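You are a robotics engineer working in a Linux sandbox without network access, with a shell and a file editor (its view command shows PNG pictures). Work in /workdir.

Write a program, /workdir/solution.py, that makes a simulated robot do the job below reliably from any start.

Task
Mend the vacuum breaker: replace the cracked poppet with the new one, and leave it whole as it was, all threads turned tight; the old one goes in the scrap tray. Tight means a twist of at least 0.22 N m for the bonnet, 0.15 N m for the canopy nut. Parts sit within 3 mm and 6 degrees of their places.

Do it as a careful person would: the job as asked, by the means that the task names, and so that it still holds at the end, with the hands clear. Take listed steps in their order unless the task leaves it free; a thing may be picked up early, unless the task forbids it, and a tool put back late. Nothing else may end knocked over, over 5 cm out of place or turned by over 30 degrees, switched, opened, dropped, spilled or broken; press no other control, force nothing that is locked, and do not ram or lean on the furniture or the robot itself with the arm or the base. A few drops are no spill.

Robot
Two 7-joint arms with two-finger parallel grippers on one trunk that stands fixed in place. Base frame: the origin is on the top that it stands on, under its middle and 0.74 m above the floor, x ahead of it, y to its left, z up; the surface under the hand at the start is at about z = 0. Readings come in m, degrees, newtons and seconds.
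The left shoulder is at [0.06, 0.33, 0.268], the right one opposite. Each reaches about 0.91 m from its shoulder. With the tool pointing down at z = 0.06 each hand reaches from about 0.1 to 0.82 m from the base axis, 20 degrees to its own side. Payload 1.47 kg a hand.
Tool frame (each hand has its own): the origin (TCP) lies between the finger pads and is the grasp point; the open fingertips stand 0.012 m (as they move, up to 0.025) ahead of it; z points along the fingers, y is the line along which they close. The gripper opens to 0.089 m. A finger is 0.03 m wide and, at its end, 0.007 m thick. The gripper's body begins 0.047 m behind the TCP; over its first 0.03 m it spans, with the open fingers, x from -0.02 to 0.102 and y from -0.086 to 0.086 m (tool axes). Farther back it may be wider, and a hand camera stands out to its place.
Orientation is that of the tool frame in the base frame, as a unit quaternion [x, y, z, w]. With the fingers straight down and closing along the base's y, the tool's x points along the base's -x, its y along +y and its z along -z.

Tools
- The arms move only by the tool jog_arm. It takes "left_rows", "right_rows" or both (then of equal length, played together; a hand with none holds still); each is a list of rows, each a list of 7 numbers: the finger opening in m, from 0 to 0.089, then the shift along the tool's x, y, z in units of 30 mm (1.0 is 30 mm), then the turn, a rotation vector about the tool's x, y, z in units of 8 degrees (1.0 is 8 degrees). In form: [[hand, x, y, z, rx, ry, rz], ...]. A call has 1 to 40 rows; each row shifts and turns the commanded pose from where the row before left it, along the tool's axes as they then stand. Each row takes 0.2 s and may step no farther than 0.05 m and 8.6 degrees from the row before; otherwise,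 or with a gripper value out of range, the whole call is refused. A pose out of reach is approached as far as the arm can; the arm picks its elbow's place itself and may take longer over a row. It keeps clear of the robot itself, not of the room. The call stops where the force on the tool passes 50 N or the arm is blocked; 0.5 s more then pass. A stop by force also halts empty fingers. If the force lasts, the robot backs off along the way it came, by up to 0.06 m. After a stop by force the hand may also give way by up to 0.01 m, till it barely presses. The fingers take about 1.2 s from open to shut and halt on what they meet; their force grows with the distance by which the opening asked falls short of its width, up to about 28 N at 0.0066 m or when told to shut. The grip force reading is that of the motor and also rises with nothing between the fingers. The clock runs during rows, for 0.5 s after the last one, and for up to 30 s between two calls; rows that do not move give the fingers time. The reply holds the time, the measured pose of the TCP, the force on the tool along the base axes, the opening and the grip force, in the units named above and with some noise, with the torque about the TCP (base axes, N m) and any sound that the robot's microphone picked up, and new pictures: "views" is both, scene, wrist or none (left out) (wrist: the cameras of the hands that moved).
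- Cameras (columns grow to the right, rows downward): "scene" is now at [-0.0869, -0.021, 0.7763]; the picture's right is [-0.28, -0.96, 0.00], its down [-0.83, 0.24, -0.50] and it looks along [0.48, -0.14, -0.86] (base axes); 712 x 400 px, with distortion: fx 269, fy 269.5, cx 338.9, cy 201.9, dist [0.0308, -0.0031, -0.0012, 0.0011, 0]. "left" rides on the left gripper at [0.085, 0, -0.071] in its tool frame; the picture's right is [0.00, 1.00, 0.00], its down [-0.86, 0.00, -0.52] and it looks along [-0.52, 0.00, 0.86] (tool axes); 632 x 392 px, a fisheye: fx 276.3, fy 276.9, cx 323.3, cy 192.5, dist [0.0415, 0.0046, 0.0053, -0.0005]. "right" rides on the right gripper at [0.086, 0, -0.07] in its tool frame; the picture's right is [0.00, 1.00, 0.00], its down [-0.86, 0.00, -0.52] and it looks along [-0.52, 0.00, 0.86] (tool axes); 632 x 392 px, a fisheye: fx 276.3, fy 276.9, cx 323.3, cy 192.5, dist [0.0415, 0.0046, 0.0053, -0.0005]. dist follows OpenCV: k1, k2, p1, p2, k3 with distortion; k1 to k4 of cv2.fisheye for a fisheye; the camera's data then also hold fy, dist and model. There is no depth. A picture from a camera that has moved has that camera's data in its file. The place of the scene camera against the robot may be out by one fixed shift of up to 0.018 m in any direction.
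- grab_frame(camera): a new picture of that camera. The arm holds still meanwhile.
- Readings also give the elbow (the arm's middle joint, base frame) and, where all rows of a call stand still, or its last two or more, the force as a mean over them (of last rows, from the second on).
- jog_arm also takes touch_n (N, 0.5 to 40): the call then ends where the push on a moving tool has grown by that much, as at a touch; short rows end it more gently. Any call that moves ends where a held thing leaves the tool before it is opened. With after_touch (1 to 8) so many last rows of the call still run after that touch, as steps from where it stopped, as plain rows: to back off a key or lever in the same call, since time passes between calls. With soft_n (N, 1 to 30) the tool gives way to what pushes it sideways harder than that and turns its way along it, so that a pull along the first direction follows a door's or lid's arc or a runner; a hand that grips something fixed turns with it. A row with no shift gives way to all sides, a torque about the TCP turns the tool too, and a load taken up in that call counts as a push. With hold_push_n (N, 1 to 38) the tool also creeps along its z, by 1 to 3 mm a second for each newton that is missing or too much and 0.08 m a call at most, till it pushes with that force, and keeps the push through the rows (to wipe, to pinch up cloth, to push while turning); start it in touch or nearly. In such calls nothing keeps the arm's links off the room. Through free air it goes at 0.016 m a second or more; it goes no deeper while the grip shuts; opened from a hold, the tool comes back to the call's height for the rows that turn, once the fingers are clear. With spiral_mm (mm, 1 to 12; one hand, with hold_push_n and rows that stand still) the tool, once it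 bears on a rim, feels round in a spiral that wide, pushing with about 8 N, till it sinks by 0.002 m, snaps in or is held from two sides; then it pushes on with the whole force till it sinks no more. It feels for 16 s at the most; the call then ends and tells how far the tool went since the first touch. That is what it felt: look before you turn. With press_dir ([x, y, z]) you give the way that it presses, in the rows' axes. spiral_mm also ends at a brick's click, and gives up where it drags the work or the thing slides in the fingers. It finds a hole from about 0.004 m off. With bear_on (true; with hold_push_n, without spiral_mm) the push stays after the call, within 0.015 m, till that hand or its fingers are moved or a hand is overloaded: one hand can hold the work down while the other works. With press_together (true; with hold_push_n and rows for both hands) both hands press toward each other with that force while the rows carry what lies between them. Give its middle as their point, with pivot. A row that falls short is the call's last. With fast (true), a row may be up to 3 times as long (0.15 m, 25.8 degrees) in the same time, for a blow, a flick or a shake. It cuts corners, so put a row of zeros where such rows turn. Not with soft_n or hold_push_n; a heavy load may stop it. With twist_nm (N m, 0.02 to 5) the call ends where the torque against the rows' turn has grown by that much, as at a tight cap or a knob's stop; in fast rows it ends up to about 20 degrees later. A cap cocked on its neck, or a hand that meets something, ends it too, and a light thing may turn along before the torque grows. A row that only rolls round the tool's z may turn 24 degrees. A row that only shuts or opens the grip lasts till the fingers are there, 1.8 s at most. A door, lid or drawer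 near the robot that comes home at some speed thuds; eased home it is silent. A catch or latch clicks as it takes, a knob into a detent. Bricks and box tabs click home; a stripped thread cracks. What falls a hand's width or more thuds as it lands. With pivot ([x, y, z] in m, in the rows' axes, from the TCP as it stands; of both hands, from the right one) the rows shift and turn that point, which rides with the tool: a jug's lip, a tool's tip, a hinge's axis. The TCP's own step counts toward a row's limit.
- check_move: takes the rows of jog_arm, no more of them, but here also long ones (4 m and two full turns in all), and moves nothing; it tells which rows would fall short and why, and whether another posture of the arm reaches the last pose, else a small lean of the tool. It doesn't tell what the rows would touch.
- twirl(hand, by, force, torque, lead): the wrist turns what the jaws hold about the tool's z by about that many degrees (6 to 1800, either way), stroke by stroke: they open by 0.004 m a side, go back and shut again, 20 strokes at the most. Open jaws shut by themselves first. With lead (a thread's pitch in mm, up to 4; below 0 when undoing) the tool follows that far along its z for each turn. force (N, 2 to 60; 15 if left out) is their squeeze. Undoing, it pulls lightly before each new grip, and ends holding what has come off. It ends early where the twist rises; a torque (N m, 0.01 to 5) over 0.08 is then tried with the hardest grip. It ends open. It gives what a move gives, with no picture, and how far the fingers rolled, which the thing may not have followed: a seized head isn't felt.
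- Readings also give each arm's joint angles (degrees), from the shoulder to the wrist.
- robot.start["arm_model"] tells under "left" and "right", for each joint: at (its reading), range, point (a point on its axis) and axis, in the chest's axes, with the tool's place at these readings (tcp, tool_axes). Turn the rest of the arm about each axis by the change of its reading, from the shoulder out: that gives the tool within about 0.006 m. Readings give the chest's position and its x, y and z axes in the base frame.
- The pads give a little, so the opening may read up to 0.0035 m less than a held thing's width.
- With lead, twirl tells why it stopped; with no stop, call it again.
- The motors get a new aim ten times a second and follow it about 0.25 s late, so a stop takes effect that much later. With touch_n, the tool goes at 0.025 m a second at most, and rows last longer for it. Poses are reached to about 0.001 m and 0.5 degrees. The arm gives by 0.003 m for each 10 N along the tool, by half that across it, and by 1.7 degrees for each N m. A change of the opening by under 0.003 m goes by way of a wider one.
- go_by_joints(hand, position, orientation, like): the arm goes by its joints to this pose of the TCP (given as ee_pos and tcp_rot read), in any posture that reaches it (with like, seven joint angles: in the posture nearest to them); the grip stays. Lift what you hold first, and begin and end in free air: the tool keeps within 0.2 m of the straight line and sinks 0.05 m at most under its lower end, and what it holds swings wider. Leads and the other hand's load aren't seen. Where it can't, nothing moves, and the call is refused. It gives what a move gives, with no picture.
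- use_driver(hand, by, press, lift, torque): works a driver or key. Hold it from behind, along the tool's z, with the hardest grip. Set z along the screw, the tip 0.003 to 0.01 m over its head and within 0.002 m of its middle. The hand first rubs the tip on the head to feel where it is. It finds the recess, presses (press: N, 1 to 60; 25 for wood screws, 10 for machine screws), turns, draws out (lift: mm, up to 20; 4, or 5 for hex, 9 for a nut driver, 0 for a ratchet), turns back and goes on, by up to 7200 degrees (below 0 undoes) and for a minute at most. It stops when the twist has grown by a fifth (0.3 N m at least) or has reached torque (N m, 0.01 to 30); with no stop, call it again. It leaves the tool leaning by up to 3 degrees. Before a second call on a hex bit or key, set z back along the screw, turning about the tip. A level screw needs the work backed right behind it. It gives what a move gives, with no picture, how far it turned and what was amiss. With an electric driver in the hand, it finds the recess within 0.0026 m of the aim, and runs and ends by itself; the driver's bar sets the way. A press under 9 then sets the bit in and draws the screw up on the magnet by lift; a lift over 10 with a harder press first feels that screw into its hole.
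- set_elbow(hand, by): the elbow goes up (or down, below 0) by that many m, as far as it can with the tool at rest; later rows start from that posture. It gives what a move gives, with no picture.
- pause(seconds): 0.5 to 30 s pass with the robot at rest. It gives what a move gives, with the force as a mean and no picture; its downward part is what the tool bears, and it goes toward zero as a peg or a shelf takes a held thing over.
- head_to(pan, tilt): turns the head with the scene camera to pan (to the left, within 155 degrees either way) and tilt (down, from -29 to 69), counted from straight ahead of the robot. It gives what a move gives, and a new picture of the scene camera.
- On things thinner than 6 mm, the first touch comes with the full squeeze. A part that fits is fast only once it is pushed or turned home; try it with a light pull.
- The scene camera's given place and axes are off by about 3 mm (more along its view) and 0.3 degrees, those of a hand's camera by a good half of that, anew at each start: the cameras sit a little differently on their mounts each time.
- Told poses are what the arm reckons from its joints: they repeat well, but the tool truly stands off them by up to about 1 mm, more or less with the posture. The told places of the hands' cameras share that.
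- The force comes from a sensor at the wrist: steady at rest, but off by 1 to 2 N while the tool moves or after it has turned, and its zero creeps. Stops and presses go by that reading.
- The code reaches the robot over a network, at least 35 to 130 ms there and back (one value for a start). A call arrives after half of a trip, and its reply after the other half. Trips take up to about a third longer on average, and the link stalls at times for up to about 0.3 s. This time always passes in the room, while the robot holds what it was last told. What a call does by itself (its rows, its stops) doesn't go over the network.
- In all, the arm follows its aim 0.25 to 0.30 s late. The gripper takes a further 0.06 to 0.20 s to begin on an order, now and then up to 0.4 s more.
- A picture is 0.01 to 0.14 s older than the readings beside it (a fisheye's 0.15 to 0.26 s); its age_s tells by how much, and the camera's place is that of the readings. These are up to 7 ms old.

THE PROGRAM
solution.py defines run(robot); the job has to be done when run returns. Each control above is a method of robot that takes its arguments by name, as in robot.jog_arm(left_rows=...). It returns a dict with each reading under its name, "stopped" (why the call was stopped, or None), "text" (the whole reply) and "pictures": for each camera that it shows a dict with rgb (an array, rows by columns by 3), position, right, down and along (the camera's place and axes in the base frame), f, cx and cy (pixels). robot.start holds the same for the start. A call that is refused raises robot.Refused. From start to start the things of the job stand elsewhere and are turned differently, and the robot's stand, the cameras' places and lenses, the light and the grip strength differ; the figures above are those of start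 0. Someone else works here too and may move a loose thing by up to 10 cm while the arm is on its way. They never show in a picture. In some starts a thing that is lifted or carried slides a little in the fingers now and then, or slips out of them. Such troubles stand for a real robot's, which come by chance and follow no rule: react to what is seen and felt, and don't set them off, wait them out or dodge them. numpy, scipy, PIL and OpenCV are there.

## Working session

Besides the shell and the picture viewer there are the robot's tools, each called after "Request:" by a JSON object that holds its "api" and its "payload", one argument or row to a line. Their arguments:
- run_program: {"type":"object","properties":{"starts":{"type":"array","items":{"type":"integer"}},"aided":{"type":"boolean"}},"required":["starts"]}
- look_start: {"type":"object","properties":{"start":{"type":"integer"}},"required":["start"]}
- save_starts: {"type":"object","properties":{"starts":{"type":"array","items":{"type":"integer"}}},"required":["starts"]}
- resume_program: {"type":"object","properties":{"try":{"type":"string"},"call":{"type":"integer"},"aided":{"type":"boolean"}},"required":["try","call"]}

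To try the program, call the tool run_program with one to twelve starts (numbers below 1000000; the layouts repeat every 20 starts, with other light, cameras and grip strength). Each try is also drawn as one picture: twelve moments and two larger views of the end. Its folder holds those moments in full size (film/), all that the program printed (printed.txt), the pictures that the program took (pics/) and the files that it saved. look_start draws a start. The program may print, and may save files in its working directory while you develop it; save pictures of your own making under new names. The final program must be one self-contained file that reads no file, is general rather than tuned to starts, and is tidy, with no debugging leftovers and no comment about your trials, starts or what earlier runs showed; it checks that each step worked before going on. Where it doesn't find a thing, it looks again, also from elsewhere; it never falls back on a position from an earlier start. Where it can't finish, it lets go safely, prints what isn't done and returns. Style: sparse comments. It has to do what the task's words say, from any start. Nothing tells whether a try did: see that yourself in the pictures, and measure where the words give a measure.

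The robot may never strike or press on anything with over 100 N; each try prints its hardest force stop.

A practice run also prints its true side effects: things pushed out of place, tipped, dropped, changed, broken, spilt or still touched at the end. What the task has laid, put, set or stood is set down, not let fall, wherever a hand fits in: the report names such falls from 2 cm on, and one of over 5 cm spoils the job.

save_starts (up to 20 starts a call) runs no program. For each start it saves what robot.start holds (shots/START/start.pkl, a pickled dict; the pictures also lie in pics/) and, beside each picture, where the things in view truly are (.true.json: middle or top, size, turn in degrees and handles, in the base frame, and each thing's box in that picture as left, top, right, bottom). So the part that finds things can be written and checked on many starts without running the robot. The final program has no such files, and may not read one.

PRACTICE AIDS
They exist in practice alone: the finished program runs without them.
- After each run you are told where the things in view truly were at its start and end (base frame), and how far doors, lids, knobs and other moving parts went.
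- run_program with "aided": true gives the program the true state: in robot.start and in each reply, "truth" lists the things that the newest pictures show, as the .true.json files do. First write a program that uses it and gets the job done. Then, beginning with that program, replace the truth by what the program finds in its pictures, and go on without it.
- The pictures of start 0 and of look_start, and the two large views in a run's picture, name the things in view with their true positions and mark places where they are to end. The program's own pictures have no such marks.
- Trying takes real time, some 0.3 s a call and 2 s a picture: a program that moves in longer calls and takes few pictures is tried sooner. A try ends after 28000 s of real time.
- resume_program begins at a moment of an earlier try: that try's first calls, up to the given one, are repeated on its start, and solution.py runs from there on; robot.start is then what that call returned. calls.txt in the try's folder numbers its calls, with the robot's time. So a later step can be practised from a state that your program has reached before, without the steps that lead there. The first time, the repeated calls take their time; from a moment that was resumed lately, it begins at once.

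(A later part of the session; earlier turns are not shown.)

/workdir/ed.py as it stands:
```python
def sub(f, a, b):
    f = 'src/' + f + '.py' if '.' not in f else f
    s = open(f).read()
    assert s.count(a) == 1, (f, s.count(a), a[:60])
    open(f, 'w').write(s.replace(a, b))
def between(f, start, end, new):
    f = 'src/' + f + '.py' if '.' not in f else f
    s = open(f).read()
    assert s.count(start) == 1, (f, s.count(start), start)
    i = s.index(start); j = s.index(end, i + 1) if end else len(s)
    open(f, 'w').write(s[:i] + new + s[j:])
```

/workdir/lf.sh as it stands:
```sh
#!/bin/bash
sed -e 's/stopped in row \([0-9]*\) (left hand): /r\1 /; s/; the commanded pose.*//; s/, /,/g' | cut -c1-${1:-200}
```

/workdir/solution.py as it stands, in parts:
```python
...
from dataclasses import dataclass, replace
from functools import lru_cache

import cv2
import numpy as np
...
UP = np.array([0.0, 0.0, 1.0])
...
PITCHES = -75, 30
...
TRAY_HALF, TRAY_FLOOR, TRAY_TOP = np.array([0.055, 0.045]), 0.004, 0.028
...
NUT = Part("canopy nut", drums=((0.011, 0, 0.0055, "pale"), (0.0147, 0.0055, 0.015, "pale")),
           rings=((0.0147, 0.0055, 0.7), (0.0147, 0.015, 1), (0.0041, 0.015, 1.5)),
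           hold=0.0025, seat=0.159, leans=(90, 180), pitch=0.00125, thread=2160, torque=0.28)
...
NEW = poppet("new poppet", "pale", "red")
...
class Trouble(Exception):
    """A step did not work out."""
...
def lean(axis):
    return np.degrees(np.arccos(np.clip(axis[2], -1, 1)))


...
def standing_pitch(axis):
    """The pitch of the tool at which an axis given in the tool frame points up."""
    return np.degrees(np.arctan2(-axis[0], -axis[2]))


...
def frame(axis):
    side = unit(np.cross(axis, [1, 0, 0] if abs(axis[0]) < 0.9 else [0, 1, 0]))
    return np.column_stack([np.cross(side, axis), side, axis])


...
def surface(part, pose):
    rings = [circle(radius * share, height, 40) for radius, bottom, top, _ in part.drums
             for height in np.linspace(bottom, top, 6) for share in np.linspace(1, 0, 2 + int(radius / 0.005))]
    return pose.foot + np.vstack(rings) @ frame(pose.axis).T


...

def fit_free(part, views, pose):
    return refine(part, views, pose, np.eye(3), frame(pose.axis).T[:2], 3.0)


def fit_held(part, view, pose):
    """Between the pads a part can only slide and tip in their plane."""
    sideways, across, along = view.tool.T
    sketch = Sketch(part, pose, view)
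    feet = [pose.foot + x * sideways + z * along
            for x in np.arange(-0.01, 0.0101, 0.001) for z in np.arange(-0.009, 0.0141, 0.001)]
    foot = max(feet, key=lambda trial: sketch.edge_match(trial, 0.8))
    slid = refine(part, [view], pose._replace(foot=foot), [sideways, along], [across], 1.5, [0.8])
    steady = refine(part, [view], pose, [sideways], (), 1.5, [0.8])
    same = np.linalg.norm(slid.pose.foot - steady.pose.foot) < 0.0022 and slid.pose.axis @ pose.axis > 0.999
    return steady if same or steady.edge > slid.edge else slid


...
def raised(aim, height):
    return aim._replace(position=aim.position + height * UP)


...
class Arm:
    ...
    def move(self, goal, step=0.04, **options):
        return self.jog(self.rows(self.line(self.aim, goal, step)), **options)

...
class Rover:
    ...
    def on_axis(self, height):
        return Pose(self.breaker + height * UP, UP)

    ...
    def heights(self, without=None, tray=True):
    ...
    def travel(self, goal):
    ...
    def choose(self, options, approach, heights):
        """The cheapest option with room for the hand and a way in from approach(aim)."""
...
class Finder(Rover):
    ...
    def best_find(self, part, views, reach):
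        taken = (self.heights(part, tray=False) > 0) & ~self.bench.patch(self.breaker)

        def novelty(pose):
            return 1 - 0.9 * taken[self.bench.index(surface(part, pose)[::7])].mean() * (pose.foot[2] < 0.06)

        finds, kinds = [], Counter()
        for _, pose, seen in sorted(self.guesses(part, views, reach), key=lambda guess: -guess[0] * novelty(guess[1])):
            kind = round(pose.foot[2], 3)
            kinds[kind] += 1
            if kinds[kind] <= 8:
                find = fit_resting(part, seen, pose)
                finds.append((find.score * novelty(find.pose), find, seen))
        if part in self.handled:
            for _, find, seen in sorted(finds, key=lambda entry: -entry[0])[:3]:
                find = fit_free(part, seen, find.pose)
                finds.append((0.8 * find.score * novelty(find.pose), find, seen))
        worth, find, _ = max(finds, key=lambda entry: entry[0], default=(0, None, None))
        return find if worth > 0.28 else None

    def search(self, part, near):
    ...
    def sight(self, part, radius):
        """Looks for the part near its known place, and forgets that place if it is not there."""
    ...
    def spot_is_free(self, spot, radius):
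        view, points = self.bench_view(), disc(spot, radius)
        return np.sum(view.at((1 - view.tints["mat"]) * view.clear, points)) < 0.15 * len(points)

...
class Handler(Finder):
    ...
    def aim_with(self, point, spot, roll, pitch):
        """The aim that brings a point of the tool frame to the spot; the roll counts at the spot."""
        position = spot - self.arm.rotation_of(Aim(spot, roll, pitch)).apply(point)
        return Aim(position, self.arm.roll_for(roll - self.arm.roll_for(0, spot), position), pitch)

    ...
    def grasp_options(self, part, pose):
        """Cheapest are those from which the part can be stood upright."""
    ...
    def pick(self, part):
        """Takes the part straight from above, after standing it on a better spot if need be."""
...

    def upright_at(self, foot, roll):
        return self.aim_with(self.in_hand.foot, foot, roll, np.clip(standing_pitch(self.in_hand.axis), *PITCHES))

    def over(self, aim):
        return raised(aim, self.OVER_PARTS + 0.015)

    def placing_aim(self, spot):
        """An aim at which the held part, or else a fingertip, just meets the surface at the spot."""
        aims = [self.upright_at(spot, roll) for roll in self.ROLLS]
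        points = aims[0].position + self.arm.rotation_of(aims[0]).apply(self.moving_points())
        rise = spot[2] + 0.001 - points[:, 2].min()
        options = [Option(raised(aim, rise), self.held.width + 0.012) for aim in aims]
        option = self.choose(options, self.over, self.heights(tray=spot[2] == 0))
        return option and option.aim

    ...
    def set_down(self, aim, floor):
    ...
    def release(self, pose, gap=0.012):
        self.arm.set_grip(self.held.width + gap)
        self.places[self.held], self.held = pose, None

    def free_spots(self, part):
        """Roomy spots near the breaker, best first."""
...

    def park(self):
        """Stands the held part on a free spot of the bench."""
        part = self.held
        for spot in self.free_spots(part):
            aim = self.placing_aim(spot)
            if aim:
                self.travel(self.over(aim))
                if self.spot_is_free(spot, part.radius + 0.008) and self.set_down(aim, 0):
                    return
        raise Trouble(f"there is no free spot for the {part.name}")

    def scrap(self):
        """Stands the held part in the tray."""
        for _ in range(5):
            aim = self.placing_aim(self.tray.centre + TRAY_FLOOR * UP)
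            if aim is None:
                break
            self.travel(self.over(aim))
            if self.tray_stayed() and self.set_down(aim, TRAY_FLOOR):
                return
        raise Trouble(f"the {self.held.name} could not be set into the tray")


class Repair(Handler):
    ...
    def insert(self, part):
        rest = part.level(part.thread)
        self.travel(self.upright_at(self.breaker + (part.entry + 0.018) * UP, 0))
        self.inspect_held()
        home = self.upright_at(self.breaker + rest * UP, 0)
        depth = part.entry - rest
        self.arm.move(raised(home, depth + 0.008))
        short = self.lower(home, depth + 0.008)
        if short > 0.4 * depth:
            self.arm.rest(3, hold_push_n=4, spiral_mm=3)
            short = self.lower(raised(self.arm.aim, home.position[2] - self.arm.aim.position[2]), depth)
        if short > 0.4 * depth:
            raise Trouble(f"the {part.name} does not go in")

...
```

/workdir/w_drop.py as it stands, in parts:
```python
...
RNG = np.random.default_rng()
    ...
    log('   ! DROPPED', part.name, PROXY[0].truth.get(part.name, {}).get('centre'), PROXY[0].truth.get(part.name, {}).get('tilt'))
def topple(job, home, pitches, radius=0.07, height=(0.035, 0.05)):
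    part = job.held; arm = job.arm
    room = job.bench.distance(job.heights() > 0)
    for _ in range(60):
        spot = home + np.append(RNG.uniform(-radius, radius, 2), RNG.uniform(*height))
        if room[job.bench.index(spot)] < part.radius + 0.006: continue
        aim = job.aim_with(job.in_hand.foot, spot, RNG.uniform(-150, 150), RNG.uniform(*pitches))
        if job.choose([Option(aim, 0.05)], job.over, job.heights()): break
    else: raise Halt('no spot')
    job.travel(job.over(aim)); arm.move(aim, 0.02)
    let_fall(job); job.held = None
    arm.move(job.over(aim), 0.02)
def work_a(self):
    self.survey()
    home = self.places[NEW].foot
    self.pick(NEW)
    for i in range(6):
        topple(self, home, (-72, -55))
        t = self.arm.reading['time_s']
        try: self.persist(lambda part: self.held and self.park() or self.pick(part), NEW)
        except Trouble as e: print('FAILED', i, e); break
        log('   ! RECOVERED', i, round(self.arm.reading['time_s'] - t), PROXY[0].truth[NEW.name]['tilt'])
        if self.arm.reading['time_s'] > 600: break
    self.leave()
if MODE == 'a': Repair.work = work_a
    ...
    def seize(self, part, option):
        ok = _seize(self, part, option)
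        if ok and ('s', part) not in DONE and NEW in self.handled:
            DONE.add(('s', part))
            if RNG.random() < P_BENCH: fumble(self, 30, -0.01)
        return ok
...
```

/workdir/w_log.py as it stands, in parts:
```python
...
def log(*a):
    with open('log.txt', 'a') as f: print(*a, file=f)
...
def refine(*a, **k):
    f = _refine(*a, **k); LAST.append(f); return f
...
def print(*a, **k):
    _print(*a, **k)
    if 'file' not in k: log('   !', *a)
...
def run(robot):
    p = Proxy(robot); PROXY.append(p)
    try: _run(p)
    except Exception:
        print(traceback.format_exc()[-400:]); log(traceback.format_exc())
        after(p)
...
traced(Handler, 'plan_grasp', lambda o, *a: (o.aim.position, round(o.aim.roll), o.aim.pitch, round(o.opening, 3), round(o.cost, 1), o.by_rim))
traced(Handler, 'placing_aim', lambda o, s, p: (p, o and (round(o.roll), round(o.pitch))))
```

Request:
{"api": "run_program", "payload": {
  "starts": [0,3,4,7,8,18],
  "aided": true
}}

```text
start 0: the program ran to its end; ended at 68 s after 44 calls; force stops 0; side effects: none; picture: runs/015_start0/film.png
truly, at the start (base frame, m): new poppet middle [0.144, -0.197, 0.029], turned 83.0 degrees; canopy middle [0.42, -0.173, 0.14], turned -90.0 degrees; canopy nut middle [0.42, -0.173, 0.167], turned -90.0 degrees; scrap top [0.307, -0.138, 0.004], turned 58.0 degrees; handle flange middle [0.265, -0.008, 0.019], turned -90.0 degrees; blue cartridge middle [0.345, -0.008, 0.025], turned -90.0 degrees; faucet handle middle [0.425, -0.008, 0.017], turned -90.0 degrees; bonnet nut middle [0.345, 0.067, 0.011], turned -90.0 degrees; scrap tray middle [0.307, -0.138, 0.014], turned 58.0 degrees; seat seal middle [0.265, 0.067, 0.005], turned -90.0 degrees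; red button middle [0.425, 0.067, 0.008], turned -90.0 degrees; spout cap middle [0.5, 0.062, 0.01], turned -90.0 degrees; swivel spout middle [0.285, 0.24, 0.053], turned 0.0 degrees
truly, at the end (base frame, m): new poppet middle [0.144, -0.197, 0.029], turned 83.0 degrees; canopy middle [0.42, -0.173, 0.14], turned -90.0 degrees; bonnet middle [0.42, -0.173, 0.139], turned -90.0 degrees; canopy nut middle [0.42, -0.173, 0.167], turned -90.0 degrees; scrap top [0.307, -0.138, 0.004], turned 58.0 degrees; scrap tray middle [0.307, -0.138, 0.014], turned 58.0 degrees; handle flange middle [0.265, -0.008, 0.019], turned -90.0 degrees; blue cartridge middle [0.345, -0.008, 0.025], turned -90.0 degrees; seat seal middle [0.265, 0.067, 0.005], turned -90.0 degrees; bonnet nut middle [0.345, 0.067, 0.011], turned -90.0 degrees; faucet handle middle [0.425, -0.008, 0.017], turned -90.0 degrees; red button middle [0.425, 0.067, 0.008], turned -90.0 degrees
^^^^^^^^^^^^^^^^^^^^^^^
  File "solution.py", line 985, in seize
    self.travel(self.approach(option.aim))
    ~~~~~~~~~~~^^^^^^^^^^^^^^^^^^^^^^^^^^^
  File "solution.py", line 775, in travel
    self.check_grip()
    ~~~~~~~~~~~~~~~^^
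  File "solution.py", line 738, in check_grip
    raise Trouble(f"the {part.name} is not in the fingers")
<run_path>.Trouble: the canopy nut is not in the fingers

start 3: the program ran to its end; ended at 67 s after 44 calls; force stops 0; side effects: none; picture: runs/015_start3/film.png
truly, at the start (base frame, m): new poppet middle [0.203, -0.125, 0.029], turned -178.0 degrees; canopy middle [0.37, -0.073, 0.14], turned -90.0 degrees; bonnet middle [0.37, -0.073, 0.139], turned -90.0 degrees; canopy nut middle [0.37, -0.073, 0.167], turned -90.0 degrees; scrap top [0.255, -0.014, 0.004], turned 70.0 degrees; faucet handle middle [0.375, 0.092, 0.017], turned -90.0 degrees; blue cartridge middle [0.295, 0.092, 0.025], turned -90.0 degrees; red button middle [0.375, 0.167, 0.008], turned -90.0 degrees; spout cap middle [0.45, 0.162, 0.01], turned -90.0 degrees; leaflet middle [0.571, -0.172, 0.133], turned -98.0 degrees; bonnet nut middle [0.295, 0.167, 0.011], turned -90.0 degrees; scrap tray middle [0.255, -0.014, 0.014], turned 70.0 degrees; handle flange middle [0.215, 0.092, 0.019], turned -90.0 degrees; seat seal middle [0.215, 0.167, 0.005], turned -90.0 degrees; swivel spout middle [0.235, 0.34, 0.053], turned 0.0 degrees; leaflet middle [0.591, 0.367, 0.133], turned -90.0 degrees
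truly, at the end (base frame, m): new poppet middle [0.203, -0.125, 0.029], turned -178.0 degrees; canopy middle [0.37, -0.073, 0.14], turned -90.0 degrees; bonnet middle [0.37, -0.073, 0.139], turned -90.0 degrees; canopy nut middle [0.37, -0.073, 0.167], turned -90.0 degrees; scrap top [0.255, -0.014, 0.004], turned 70.0 degrees; scrap tray middle [0.255, -0.014, 0.014], turned 70.0 degrees; handle flange middle [0.215, 0.092, 0.019], turned -90.0 degrees; blue cartridge middle [0.295, 0.092, 0.025], turned -90.0 degrees; faucet handle middle [0.375, 0.092, 0.017], turned -90.0 degrees; seat seal middle [0.215, 0.167, 0.005], turned -90.0 degrees; bonnet nut middle [0.295, 0.167, 0.011], turned -90.0 degrees; red button middle [0.375, 0.167, 0.008], turned -90.0 degrees; leaflet middle [0.571, -0.172, 0.133], turned -98.0 degrees; spout cap middle [0.45, 0.162, 0.01], turned -90.0 degrees
^^^^^^^^^^^^^^^^^^^^^^^
  File "solution.py", line 985, in seize
    self.travel(self.approach(option.aim))
    ~~~~~~~~~~~^^^^^^^^^^^^^^^^^^^^^^^^^^^
  File "solution.py", line 775, in travel
    self.check_grip()
    ~~~~~~~~~~~~~~~^^
  File "solution.py", line 738, in check_grip
    raise Trouble(f"the {part.name} is not in the fingers")
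<run_path>.Trouble: the canopy nut is not in the fingers

start 4: the program ran to its end; ended at 63 s after 41 calls; force stops 0; side effects: vb nut is still touched; picture: runs/015_start4/film.png
truly, at the start (base frame, m): new poppet middle [0.438, -0.078, 0.029], turned -21.0 degrees; canopy middle [0.37, -0.073, 0.14], turned -90.0 degrees; bonnet middle [0.37, -0.073, 0.139], turned -90.0 degrees; canopy nut middle [0.37, -0.073, 0.167], turned -90.0 degrees; scrap top [0.216, -0.042, 0.004], turned 151.0 degrees; faucet handle middle [0.375, 0.092, 0.017], turned -90.0 degrees; blue cartridge middle [0.295, 0.092, 0.025], turned -90.0 degrees; red button middle [0.375, 0.167, 0.008], turned -90.0 degrees; spout cap middle [0.45, 0.162, 0.01], turned -90.0 degrees; bonnet nut middle [0.295, 0.167, 0.011], turned -90.0 degrees; leaflet middle [0.591, -0.263, 0.133], turned -87.0 degrees; handle flange middle [0.215, 0.092, 0.019], turned -90.0 degrees; seat seal middle [0.215, 0.167, 0.005], turned -90.0 degrees; scrap tray middle [0.216, -0.042, 0.014], turned 151.0 degrees; swivel spout middle [0.235, 0.34, 0.053], turned 0.0 degrees
truly, at the end (base frame, m): canopy middle [0.37, -0.073, 0.14], turned -90.0 degrees; bonnet middle [0.37, -0.073, 0.139], turned -90.0 degrees; canopy nut middle [0.37, -0.073, 0.167], turned -90.0 degrees; scrap top [0.216, -0.042, 0.004], turned 151.0 degrees; faucet handle middle [0.375, 0.092, 0.017], turned -90.0 degrees; scrap tray middle [0.216, -0.042, 0.014], turned 151.0 degrees; blue cartridge middle [0.295, 0.092, 0.025], turned -90.0 degrees; handle flange middle [0.215, 0.092, 0.019], turned -90.0 degrees; red button middle [0.375, 0.167, 0.008], turned -90.0 degrees; leaflet middle [0.591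, -0.263, 0.133], turned -87.0 degrees; spout cap middle [0.45, 0.162, 0.01], turned -90.0 degrees; bonnet nut middle [0.295, 0.167, 0.011], turned -90.0 degrees; seat seal middle [0.215, 0.167, 0.005], turned -90.0 degrees
^^^^^^^^^^
  File "solution.py", line 1408, in inner
    t = time.process_time(); out = old(*a, **k); log('   #', name, show(out, *a), 'cpu %.1f' % (time.process_time() - t)); return out
                                   ~~~^^^^^^^^^
  File "solution.py", line 972, in plan_grasp
    raise Trouble(f"the hand cannot get at the {part.name}")
<run_path>.Trouble: the hand cannot get at the new poppet

start 7: the program ran to its end; ended at 68 s after 44 calls; force stops 0; side effects: none; picture: runs/015_start7/film.png
truly, at the start (base frame, m): new poppet middle [0.245, -0.295, 0.029], turned -170.0 degrees; canopy middle [0.42, -0.173, 0.14], turned -90.0 degrees; canopy nut middle [0.42, -0.173, 0.167], turned -90.0 degrees; scrap top [0.28, -0.123, 0.004], turned -90.0 degrees; faucet handle middle [0.425, -0.008, 0.017], turned -90.0 degrees; blue cartridge middle [0.345, -0.008, 0.025], turned -90.0 degrees; bonnet nut middle [0.345, 0.067, 0.011], turned -90.0 degrees; red button middle [0.425, 0.067, 0.008], turned -90.0 degrees; handle flange middle [0.265, -0.008, 0.019], turned -90.0 degrees; spout cap middle [0.5, 0.062, 0.01], turned -90.0 degrees; seat seal middle [0.265, 0.067, 0.005], turned -90.0 degrees; scrap tray middle [0.28, -0.123, 0.014], turned -90.0 degrees; leaflet middle [0.638, -0.274, 0.133], turned -92.0 degrees; swivel spout middle [0.285, 0.24, 0.053], turned 0.0 degrees
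truly, at the end (base frame, m): new poppet middle [0.245, -0.295, 0.029], turned -170.0 degrees; canopy middle [0.42, -0.173, 0.14], turned -90.0 degrees; bonnet middle [0.42, -0.173, 0.139], turned -90.0 degrees; canopy nut middle [0.42, -0.173, 0.167], turned -90.0 degrees; scrap top [0.28, -0.123, 0.004], turned -90.0 degrees; scrap tray middle [0.28, -0.123, 0.014], turned -90.0 degrees; handle flange middle [0.265, -0.008, 0.019], turned -90.0 degrees; blue cartridge middle [0.345, -0.008, 0.025], turned -90.0 degrees; faucet handle middle [0.425, -0.008, 0.017], turned -90.0 degrees; seat seal middle [0.265, 0.067, 0.005], turned -90.0 degrees; leaflet middle [0.638, -0.274, 0.133], turned -92.0 degrees; bonnet nut middle [0.345, 0.067, 0.011], turned -90.0 degrees; red button middle [0.425, 0.067, 0.008], turned -90.0 degrees
^^^^^^^^^^^^^^^^^^^^^^^
  File "solution.py", line 985, in seize
    self.travel(self.approach(option.aim))
    ~~~~~~~~~~~^^^^^^^^^^^^^^^^^^^^^^^^^^^
  File "solution.py", line 775, in travel
    self.check_grip()
    ~~~~~~~~~~~~~~~^^
  File "solution.py", line 738, in check_grip
    raise Trouble(f"the {part.name} is not in the fingers")
<run_path>.Trouble: the canopy nut is not in the fingers

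start 8: the program ran to its end; ended at 72 s after 64 calls; force stops 0; side effects: none; picture: runs/015_start8/film.png
truly, at the start (base frame, m): new poppet middle [0.17, -0.28, 0.029], turned -40.0 degrees; canopy middle [0.37, -0.173, 0.14], turned -90.0 degrees; canopy nut middle [0.37, -0.173, 0.167], turned -90.0 degrees; scrap top [0.23, -0.123, 0.004], turned -90.0 degrees; blue cartridge middle [0.295, -0.008, 0.025], turned -90.0 degrees; faucet handle middle [0.375, -0.008, 0.017], turned -90.0 degrees; handle flange middle [0.215, -0.008, 0.019], turned -90.0 degrees; bonnet nut middle [0.295, 0.067, 0.011], turned -90.0 degrees; scrap tray middle [0.23, -0.123, 0.014], turned -90.0 degrees; red button middle [0.375, 0.067, 0.008], turned -90.0 degrees; seat seal middle [0.215, 0.067, 0.005], turned -90.0 degrees; spout cap middle [0.45, 0.062, 0.01], turned -90.0 degrees; swivel spout middle [0.235, 0.24, 0.053], turned 0.0 degrees
truly, at the end (base frame, m): new poppet middle [0.17, -0.28, 0.029], turned -40.0 degrees; canopy middle [0.37, -0.173, 0.14], turned -90.0 degrees; bonnet middle [0.37, -0.173, 0.139], turned -90.0 degrees; canopy nut middle [0.37, -0.173, 0.167], turned -91.0 degrees; scrap top [0.23, -0.123, 0.004], turned -90.0 degrees; scrap tray middle [0.23, -0.123, 0.014], turned -90.0 degrees; handle flange middle [0.215, -0.008, 0.019], turned -90.0 degrees; blue cartridge middle [0.295, -0.008, 0.025], turned -90.0 degrees; faucet handle middle [0.375, -0.008, 0.017], turned -90.0 degrees; seat seal middle [0.215, 0.067, 0.005], turned -90.0 degrees; bonnet nut middle [0.295, 0.067, 0.011], turned -90.0 degrees; leaflet middle [0.59, -0.26, 0.133], turned -87.0 degrees; red button middle [0.375, 0.067, 0.008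], turned -90.0 degrees; spout cap middle [0.45, 0.062, 0.01], turned -90.0 degrees
^^^^^^^^^^^^^^^^^^^^^^^
  File "solution.py", line 985, in seize
    self.travel(self.approach(option.aim))
    ~~~~~~~~~~~^^^^^^^^^^^^^^^^^^^^^^^^^^^
  File "solution.py", line 775, in travel
    self.check_grip()
    ~~~~~~~~~~~~~~~^^
  File "solution.py", line 738, in check_grip
    raise Trouble(f"the {part.name} is not in the fingers")
<run_path>.Trouble: the canopy nut is not in the fingers

start 18: the program ran to its end; ended at 66 s after 44 calls; force stops 0; side effects: none; picture: runs/015_start18/film.png
truly, at the start (base frame, m): new poppet middle [0.418, -0.259, 0.029], turned -91.0 degrees; canopy middle [0.42, -0.073, 0.14], turned -90.0 degrees; bonnet middle [0.42, -0.073, 0.139], turned -90.0 degrees; canopy nut middle [0.42, -0.073, 0.167], turned -90.0 degrees; scrap top [0.28, -0.023, 0.004], turned -90.0 degrees; faucet handle middle [0.425, 0.092, 0.017], turned -90.0 degrees; blue cartridge middle [0.345, 0.092, 0.025], turned -90.0 degrees; handle flange middle [0.265, 0.092, 0.019], turned -90.0 degrees; scrap tray middle [0.28, -0.023, 0.014], turned -90.0 degrees; bonnet nut middle [0.345, 0.167, 0.011], turned -90.0 degrees; red button middle [0.425, 0.167, 0.008], turned -90.0 degrees; spout cap middle [0.5, 0.162, 0.01], turned -90.0 degrees; seat seal middle [0.265, 0.167, 0.005], turned -90.0 degrees; leaflet middle [0.612, -0.176, 0.133], turned -96.0 degrees; swivel spout middle [0.285, 0.34, 0.053], turned 0.0 degrees
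truly, at the end (base frame, m): new poppet middle [0.418, -0.259, 0.029], turned -91.0 degrees; canopy middle [0.42, -0.073, 0.14], turned -90.0 degrees; bonnet middle [0.42, -0.073, 0.139], turned -90.0 degrees; canopy nut middle [0.42, -0.073, 0.167], turned -90.0 degrees; scrap top [0.28, -0.023, 0.004], turned -90.0 degrees; leaflet middle [0.612, -0.176, 0.133], turned -96.0 degrees; scrap tray middle [0.28, -0.023, 0.014], turned -90.0 degrees; faucet handle middle [0.425, 0.092, 0.017], turned -90.0 degrees; blue cartridge middle [0.345, 0.092, 0.025], turned -90.0 degrees; handle flange middle [0.265, 0.092, 0.019], turned -90.0 degrees; red button middle [0.425, 0.167, 0.008], turned -90.0 degrees; spout cap middle [0.5, 0.162, 0.01], turned -90.0 degrees; bonnet nut middle [0.345, 0.167, 0.011], turned -90.0 degrees
^^^^^^^^^^^^^^^^^^^^^^^
  File "solution.py", line 985, in seize
    self.travel(self.approach(option.aim))
    ~~~~~~~~~~~^^^^^^^^^^^^^^^^^^^^^^^^^^^
  File "solution.py", line 775, in travel
    self.check_grip()
    ~~~~~~~~~~~~~~~^^
  File "solution.py", line 738, in check_grip
    raise Trouble(f"the {part.name} is not in the fingers")
<run_path>.Trouble: the canopy nut is not in the fingers
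```

```bash
cd /workdir && python - <<'EOF'
from ed import *
sub('w_drop.py', '''    home = self.places[NEW].foot
''', '''    self.release(self.on_axis(NUT.seat)); self.arm.move(raised(self.arm.aim, 0.04))
    home = self.places[NEW].foot
''')
sub('w_log.py', "print(traceback.format_exc()[-400:])", "print(traceback.format_exc()[-100:])")
EOF
(cat src/*.py w_log.py; echo "MODE='a'"; cat w_drop.py) > solution.py && python -c "import solution"
```

```text
(no output)
```

Request:
{"api": "run_program", "payload": {
  "starts": [0,3,8,18],
  "aided": true
}}

```text
start 0: the program ran to its end; ended at 80 s after 68 calls; force stops 0; side effects: vb poppet is still touched; picture: runs/016_start0/film.png
truly, at the start (base frame, m): new poppet middle [0.144, -0.197, 0.029], turned 83.0 degrees; canopy middle [0.42, -0.173, 0.14], turned -90.0 degrees; canopy nut middle [0.42, -0.173, 0.167], turned -90.0 degrees; scrap top [0.307, -0.138, 0.004], turned 58.0 degrees; handle flange middle [0.265, -0.008, 0.019], turned -90.0 degrees; blue cartridge middle [0.345, -0.008, 0.025], turned -90.0 degrees; faucet handle middle [0.425, -0.008, 0.017], turned -90.0 degrees; bonnet nut middle [0.345, 0.067, 0.011], turned -90.0 degrees; scrap tray middle [0.307, -0.138, 0.014], turned 58.0 degrees; seat seal middle [0.265, 0.067, 0.005], turned -90.0 degrees; red button middle [0.425, 0.067, 0.008], turned -90.0 degrees; spout cap middle [0.5, 0.062, 0.01], turned -90.0 degrees; swivel spout middle [0.285, 0.24, 0.053], turned 0.0 degrees
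truly, at the end (base frame, m): new poppet middle [0.144, -0.197, 0.075], turned 83.0 degrees; canopy middle [0.42, -0.173, 0.14], turned -90.0 degrees; bonnet middle [0.42, -0.173, 0.139], turned -90.0 degrees; canopy nut middle [0.42, -0.173, 0.167], turned -90.0 degrees; scrap top [0.307, -0.138, 0.004], turned 58.0 degrees; scrap tray middle [0.307, -0.138, 0.014], turned 58.0 degrees; handle flange middle [0.265, -0.008, 0.019], turned -90.0 degrees; blue cartridge middle [0.345, -0.008, 0.025], turned -90.0 degrees; seat seal middle [0.265, 0.067, 0.005], turned -90.0 degrees; bonnet nut middle [0.345, 0.067, 0.011], turned -90.0 degrees; faucet handle middle [0.425, -0.008, 0.017], turned -90.0 degrees; red button middle [0.425, 0.067, 0.008], turned -90.0 degrees
 in topple
    else: raise Halt('no spot')
          ^^^^^^^^^^^^^^^^^^^^^
<run_path>.Halt: no spot

start 3: the program ran to its end; ended at 325 s after 198 calls; force stops 0; side effects: none; picture: runs/016_start3/film.png
truly, at the start (base frame, m): new poppet middle [0.203, -0.125, 0.029], turned -178.0 degrees; canopy middle [0.37, -0.073, 0.14], turned -90.0 degrees; bonnet middle [0.37, -0.073, 0.139], turned -90.0 degrees; canopy nut middle [0.37, -0.073, 0.167], turned -90.0 degrees; scrap top [0.255, -0.014, 0.004], turned 70.0 degrees; faucet handle middle [0.375, 0.092, 0.017], turned -90.0 degrees; blue cartridge middle [0.295, 0.092, 0.025], turned -90.0 degrees; red button middle [0.375, 0.167, 0.008], turned -90.0 degrees; spout cap middle [0.45, 0.162, 0.01], turned -90.0 degrees; leaflet middle [0.571, -0.172, 0.133], turned -98.0 degrees; bonnet nut middle [0.295, 0.167, 0.011], turned -90.0 degrees; scrap tray middle [0.255, -0.014, 0.014], turned 70.0 degrees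; handle flange middle [0.215, 0.092, 0.019], turned -90.0 degrees; seat seal middle [0.215, 0.167, 0.005], turned -90.0 degrees; swivel spout middle [0.235, 0.34, 0.053], turned 0.0 degrees; leaflet middle [0.591, 0.367, 0.133], turned -90.0 degrees
truly, at the end (base frame, m): new poppet middle [0.265, -0.145, 0.029], turned 135.0 degrees; canopy middle [0.37, -0.073, 0.14], turned -90.0 degrees; bonnet middle [0.37, -0.073, 0.139], turned -90.0 degrees; canopy nut middle [0.37, -0.073, 0.167], turned -90.0 degrees; scrap top [0.255, -0.014, 0.004], turned 70.0 degrees; scrap tray middle [0.255, -0.014, 0.014], turned 70.0 degrees; handle flange middle [0.215, 0.092, 0.019], turned -90.0 degrees; blue cartridge middle [0.295, 0.092, 0.025], turned -90.0 degrees; leaflet middle [0.571, -0.172, 0.133], turned -98.0 degrees; faucet handle middle [0.375, 0.092, 0.017], turned -90.0 degrees; bonnet nut middle [0.295, 0.167, 0.011], turned -90.0 degrees; seat seal middle [0.215, 0.167, 0.005], turned -90.0 degrees; red button middle [0.375, 0.167, 0.008], turned -90.0 degrees; spout cap middle [0.45, 0.162, 0.01], turned -90.0 degrees

start 8: the program ran to its end; ended at 254 s after 204 calls; force stops 0; side effects: vb poppet is still touched; picture: runs/016_start8/film.png
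truly, at the start (base frame, m): new poppet middle [0.17, -0.28, 0.029], turned -40.0 degrees; canopy middle [0.37, -0.173, 0.14], turned -90.0 degrees; canopy nut middle [0.37, -0.173, 0.167], turned -90.0 degrees; scrap top [0.23, -0.123, 0.004], turned -90.0 degrees; blue cartridge middle [0.295, -0.008, 0.025], turned -90.0 degrees; faucet handle middle [0.375, -0.008, 0.017], turned -90.0 degrees; handle flange middle [0.215, -0.008, 0.019], turned -90.0 degrees; bonnet nut middle [0.295, 0.067, 0.011], turned -90.0 degrees; scrap tray middle [0.23, -0.123, 0.014], turned -90.0 degrees; red button middle [0.375, 0.067, 0.008], turned -90.0 degrees; seat seal middle [0.215, 0.067, 0.005], turned -90.0 degrees; spout cap middle [0.45, 0.062, 0.01], turned -90.0 degrees; swivel spout middle [0.235, 0.24, 0.053], turned 0.0 degrees
truly, at the end (base frame, m): new poppet middle [0.139, -0.186, 0.073], turned 93.0 degrees; canopy middle [0.37, -0.173, 0.14], turned -90.0 degrees; bonnet middle [0.37, -0.173, 0.139], turned -90.0 degrees; canopy nut middle [0.37, -0.173, 0.167], turned -90.0 degrees; scrap top [0.23, -0.123, 0.004], turned -90.0 degrees; scrap tray middle [0.23, -0.123, 0.014], turned -90.0 degrees; handle flange middle [0.215, -0.008, 0.019], turned -90.0 degrees; blue cartridge middle [0.295, -0.008, 0.025], turned -90.0 degrees; seat seal middle [0.215, 0.067, 0.005], turned -90.0 degrees; faucet handle middle [0.375, -0.008, 0.017], turned -90.0 degrees; bonnet nut middle [0.295, 0.067, 0.011], turned -90.0 degrees; red button middle [0.375, 0.067, 0.008], turned -90.0 degrees; spout cap middle [0.45, 0.062, 0.01], turned -90.0 degrees; swivel spout middle [0.235, 0.24, 0.053], turned 0.0 degrees; leaflet middle [0.59, -0.26, 0.133], turned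 -87.0 degrees
 in topple
    else: raise Halt('no spot')
          ^^^^^^^^^^^^^^^^^^^^^
<run_path>.Halt: no spot

start 18: the program ran to its end; ended at 234 s after 156 calls; force stops 0; side effects: vb poppet is still touched; picture: runs/016_start18/film.png
truly, at the start (base frame, m): new poppet middle [0.418, -0.259, 0.029], turned -91.0 degrees; canopy middle [0.42, -0.073, 0.14], turned -90.0 degrees; bonnet middle [0.42, -0.073, 0.139], turned -90.0 degrees; canopy nut middle [0.42, -0.073, 0.167], turned -90.0 degrees; scrap top [0.28, -0.023, 0.004], turned -90.0 degrees; faucet handle middle [0.425, 0.092, 0.017], turned -90.0 degrees; blue cartridge middle [0.345, 0.092, 0.025], turned -90.0 degrees; handle flange middle [0.265, 0.092, 0.019], turned -90.0 degrees; scrap tray middle [0.28, -0.023, 0.014], turned -90.0 degrees; bonnet nut middle [0.345, 0.167, 0.011], turned -90.0 degrees; red button middle [0.425, 0.167, 0.008], turned -90.0 degrees; spout cap middle [0.5, 0.162, 0.01], turned -90.0 degrees; seat seal middle [0.265, 0.167, 0.005], turned -90.0 degrees; leaflet middle [0.612, -0.176, 0.133], turned -96.0 degrees; swivel spout middle [0.285, 0.34, 0.053], turned 0.0 degrees
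truly, at the end (base frame, m): new poppet middle [0.365, -0.322, 0.073], turned 154.0 degrees; canopy middle [0.42, -0.073, 0.14], turned -90.0 degrees; bonnet middle [0.42, -0.073, 0.139], turned -90.0 degrees; canopy nut middle [0.42, -0.073, 0.167], turned -90.0 degrees; scrap top [0.28, -0.023, 0.004], turned -90.0 degrees; leaflet middle [0.612, -0.176, 0.133], turned -96.0 degrees; scrap tray middle [0.28, -0.023, 0.014], turned -90.0 degrees; blue cartridge middle [0.345, 0.092, 0.025], turned -90.0 degrees; faucet handle middle [0.425, 0.092, 0.017], turned -90.0 degrees; handle flange middle [0.265, 0.092, 0.019], turned -90.0 degrees
 in topple
    else: raise Halt('no spot')
          ^^^^^^^^^^^^^^^^^^^^^
<run_path>.Halt: no spot
```

```bash
cd /workdir; for s in 3 8 18; do echo == $s; grep -E '^\s+(!|# (best_find|plan_grasp|placing|lower))' runs/016_start$s/log.txt | tail -n +3 | sed 's/new poppet //; s/array//g; s/np.float64//g; s/ (0\.[0-9]* c.* cpu/ cpu/' | ./lf.sh 130; done; grep 'check left' runs/016_start0/log.txt | sed 's/.*(row [0-9]*: //' | cut -c1-150 | head -8
```

```text
== 3
   ! DROPPED [0.159,-0.093,0.029] 0
   # best_find mid [ 0.1597 -0.0926  0.029 ] lean 0 err [0.7 0.4 0. ] tilt 0 s0.55 c0.92 e0.51 cpu 3.7
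   # plan_grasp (([ 0.1597,-0.0926, 0.065 ]),0,0,0.034,(0.0),False) cpu 0.2
   ! RECOVERED 0 27 0
   ! DROPPED [0.228,-0.186,0.029] 0
   # best_find mid [ 0.2277 -0.185   0.0302] lean 0 err [-0.3  1.   1.2] tilt 0 s0.68 c0.92 e0.64 cpu 4.1
   # plan_grasp (([ 0.2276,-0.185 , 0.0662]),0,0,0.034,(0.0),False) cpu 0.2
   ! RECOVERED 1 28 0
   ! DROPPED [0.15,-0.12,0.029] 0
   # best_find mid [ 0.1497 -0.1196  0.029 ] lean 0 err [-0.3  0.4  0. ] tilt 0 s0.73 c0.92 e0.68 cpu 4.2
   # plan_grasp (([ 0.1497,-0.1196, 0.065 ]),0,0,0.034,(0.0),False) cpu 0.2
   ! RECOVERED 2 28 0
   ! DROPPED [0.157,-0.108,0.029] 0
   # best_find mid [ 0.1568 -0.1073  0.0291] lean 1 err [-0.2  0.7  0.1] tilt 0 s0.71 c0.91 e0.67 cpu 3.9
   # plan_grasp (([ 0.1564,-0.1071, 0.065 ]),0,0,0.034,(0.0),False) cpu 0.2
   ! RECOVERED 3 28 0
   ! DROPPED [0.241,-0.137,0.029] 0
   # best_find mid [ 0.2411 -0.137   0.0283] lean 0 err [ 0.1  0.  -0.7] tilt 0 s0.64 c0.92 e0.60 cpu 3.9
   # plan_grasp (([ 0.2412,-0.1371, 0.0642]),0,0,0.034,(0.0),False) cpu 0.2
   # plan_grasp (([ 0.168 ,-0.0922, 0.0642]),0,0,0.034,(0.0),False) cpu 0.2
   ! RECOVERED 4 31 0
   ! DROPPED [0.208,-0.17,0.029] 0
   # best_find mid [ 0.208  -0.1694  0.029 ] lean 0 err [-0.   0.6  0. ] tilt 0 s0.57 c0.93 e0.53 cpu 3.6
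   # plan_grasp (([ 0.208 ,-0.1694, 0.065 ]),0,0,0.034,(0.0),False) cpu 0.2
   ! RECOVERED 5 27 0
   # placing_aim (([ 0.265,-0.145, 0.   ]),(-90,0)) cpu 0.0
   # lower -0.8 cpu 0.0
== 8
   # placing_aim (([ 0.265,-0.24 , 0.   ]),(-60,15)) cpu 0.0
   # lower -1.1 cpu 0.0
   # best_find mid [ 0.2654 -0.2415  0.029 ] lean 0 err [ 0.4 -0.5  0. ] tilt 0 s0.54 c0.88 e0.53 cpu 4.3
   # plan_grasp (([ 0.2654,-0.2415, 0.065 ]),-90,0,0.034,(0.0),False) cpu 0.2
   ! DROPPED [0.122,-0.218,0.029] 0
   # best_find mid [ 0.1218 -0.2179  0.032 ] lean 2 err [-0.2  0.1  3. ] tilt 0 s0.52 c0.90 e0.50 cpu 4.2
   # plan_grasp (([ 0.1226,-0.2164, 0.071 ]),135,15,0.034,(3.0),False) cpu 0.5
   # placing_aim (([ 0.265,-0.24 , 0.   ]),(-75,14)) cpu 0.0
   # lower 2.4 cpu 0.0
   # best_find mid [ 0.2668 -0.2387  0.029 ] lean 1 err [ 0.8  0.3 -0. ] tilt 0 s0.62 c0.89 e0.60 cpu 4.4
   # plan_grasp (([ 0.267 ,-0.2388, 0.0649]),-90,0,0.034,(0.0),False) cpu 0.2
   ! RECOVERED 0 78 0
   ! DROPPED [0.168,-0.232,0.029] 0
   # best_find mid [ 0.1675 -0.2323  0.0294] lean 1 err [-0.5 -0.3  0.4] tilt 0 s0.60 c0.92 e0.56 cpu 4.4
   # plan_grasp (([ 0.1674,-0.2318, 0.0654]),-90,0,0.034,(0.0),False) cpu 0.2
   # plan_grasp (([ 0.1384,-0.1858, 0.0654]),-90,0,0.034,(0.0),False) cpu 0.2
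   ! RECOVERED 1 30 0
   !  in topple
== 18
   ! DROPPED [0.389,-0.248,0.029] 0
   # best_find mid [ 0.3887 -0.2469  0.0308] lean 2 err [-0.3  1.1  1.8] tilt 0 s0.57 c0.91 e0.54 cpu 3.4
   # plan_grasp (([ 0.3883,-0.2465, 0.0668]),-15,0,0.034,(0.0),False) cpu 0.2
   ! RECOVERED 0 26 1
   ! DROPPED [0.341,-0.261,0.029] 0
   # best_find mid [ 0.3403 -0.2604  0.029 ] lean 0 err [-0.7  0.6  0. ] tilt 0 s0.57 c0.91 e0.54 cpu 3.7
   # plan_grasp (([ 0.3403,-0.2604, 0.065 ]),0,0,0.034,(0.0),False) cpu 0.2
   ! RECOVERED 1 27 0
   ! DROPPED [0.44,-0.229,0.029] 0
   # best_find mid [ 0.4397 -0.2287  0.029 ] lean 0 err [-0.3  0.3  0. ] tilt 0 s0.57 c0.93 e0.53 cpu 3.4
   # plan_grasp (([ 0.4397,-0.2287, 0.065 ]),-30,0,0.034,(0.0),False) cpu 0.2
   ! RECOVERED 2 27 0
   ! DROPPED [0.366,-0.324,0.029] 0
   # best_find mid [ 0.3655 -0.3225  0.0296] lean 1 err [-0.5  1.5  0.6] tilt 0 s0.64 c0.90 e0.61 cpu 3.5
   # plan_grasp (([ 0.3654,-0.3223, 0.0656]),0,0,0.034,(0.0),False) cpu 0.2
   ! RECOVERED 3 31 1
   !  in topple
the arm would meet the other arm; short by 0.019 m and 0.0 degrees; another posture of the arm reaches the last pose)
the arm would meet the other arm; short by 0.019 m and 0.0 degrees; another posture of the arm reaches the last pose)
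the arm would meet the other arm; short by 0.021 m and 0.0 degrees; another posture of the arm reaches the last pose)
the arm would meet the other arm; short by 0.021 m and 0.0 degrees; another posture of the arm reaches the last pose)
the arm would meet the other arm; short by 0.02 m and 0.0 degrees; another posture of the arm reaches the last pose)
the arm would meet the other arm; short by 0.021 m and 0.0 degrees; another posture of the arm reaches the last pose)
the arm would meet the other arm; short by 0.021 m and 0.0 degrees; another posture of the arm reaches the last pose)
the arm would meet the other arm; short by 0.019 m and 0.0 degrees; another posture of the arm reaches the last pose)
```

```bash
cd /workdir && python - <<'EOF'
from ed import *
sub('f_hand', '''                find = fit_free(part, seen, find.pose)
                finds.append((0.8 * find.score * novelty(find.pose), find, seen))
''', '''                find = fit_propped(part, seen, find.pose)
                finds.append((0.8 * find.score * novelty(find.pose), find, seen))
''')
between('c_fit', 'def fit_free', 'def fit_held', '''def fit_propped(part, views, pose):
    """Lets the part rise and lean, as where it lies on something."""
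    find = refine(part, views, pose, np.eye(3), frame(pose.axis).T[:2], 3.0)
    rise = surface(part, find.pose)[:, 2] - surface(part, pose)[:, 2].min()
    plain = rise.min() < 0.004 and abs(lean(find.pose.axis) - lean(pose.axis)) < 7
    return find._replace(score=0) if plain or rise.min() < -0.004 else find


''')
between('f_hand', '    def upright_at', '    def over', '''    def upright_at(self, foot):
        return self.aim_with(self.in_hand.foot, foot, 0, standing_pitch(self.in_hand.axis))

''')
sub('f_hand', "def placing_aim(self, spot):", "def placing_aim(self, spot, pitch):")
sub('f_hand', "[self.upright_at(spot, roll) for roll in self.ROLLS]", "[self.aim_with(self.in_hand.foot, spot, roll, pitch) for roll in self.ROLLS]")
between('f_hand', '    def park', '    def scrap', '''    def park(self):
        """Stands the held part on a free spot of the bench; from a lean it rights itself."""
        part, standing = self.held, standing_pitch(self.in_hand.axis)
        for pitch, spot in product(np.clip([standing, 0.55 * standing, 0], *PITCHES), self.free_spots(part)):
            aim = self.placing_aim(spot, pitch)
            if aim:
                self.travel(self.over(aim))
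                if self.spot_is_free(spot, part.radius + 0.008) and self.set_down(aim, 0):
                    return
        raise Trouble(f"there is no free spot for the {part.name}")

''')
sub('f_hand', "self.placing_aim(self.tray.centre + TRAY_FLOOR * UP)", "self.placing_aim(self.tray.centre + TRAY_FLOOR * UP, standing_pitch(self.in_hand.axis))")
sub('a_parts', "from functools import lru_cache\n", "from functools import lru_cache\nfrom itertools import product\n")
sub('g_job', "(part.entry + 0.018) * UP, 0))", "(part.entry + 0.018) * UP))")
sub('g_job', "self.breaker + rest * UP, 0)", "self.breaker + rest * UP)")
sub('w_log.py', "lambda o, s, p: (p, o and", "lambda o, s, p, q: (p, round(q), o and")
sub('w_drop.py', '''    self.pick(NEW)
    for i in range(6):
        topple(self, home, (-72, -55))
''', '''    self.pick(NEW)
    for i in range(6):
        self.park(); pose = self.places[NEW]
        for k in range(3):
            if NEW not in self.places: self.search(NEW, self.arm.position)
            o = self.choose([o for o in self.grasp_options(NEW, self.places[NEW]) if o.aim.pitch == 30], self.approach, self.heights(NEW))
            if self.seize(NEW, o): break
        topple(self, home, (-80, -68))
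''')
sub('w_drop.py', '''    for _ in range(60):
        spot = home + np.append(RNG.uniform(-radius, radius, 2), RNG.uniform(*height))''', '''    for k in range(1500):
        spot = home + np.append(RNG.uniform(-radius, radius, 2) * (1 + k / 500), RNG.uniform(*height))''')
sub('w_drop.py', "height=(0.035, 0.05)", "height=(0.05, 0.08)")
sub('w_drop.py', "> 600: break", "> 700: break")
EOF
(cat src/*.py w_log.py; echo "MODE='a'"; cat w_drop.py) > solution.py && python -c "import solution"
cat > ev.sh <<'EOF'
#!/bin/bash
grep -E '^\s+(!|# (best_find|plan_grasp|placing|lower)|# sight.*NONE)' $1/log.txt | tail -n +2 | grep -v 'placing.*None' | sed 's/new poppet //; s/array//g; s/np.float64//g; s/ (0\.[0-9]* c.* cpu.*//; s/ cpu.*//; s/^ *//' | ./lf.sh 110
EOF
chmod +x ev.sh
```

```text
(no output)
```

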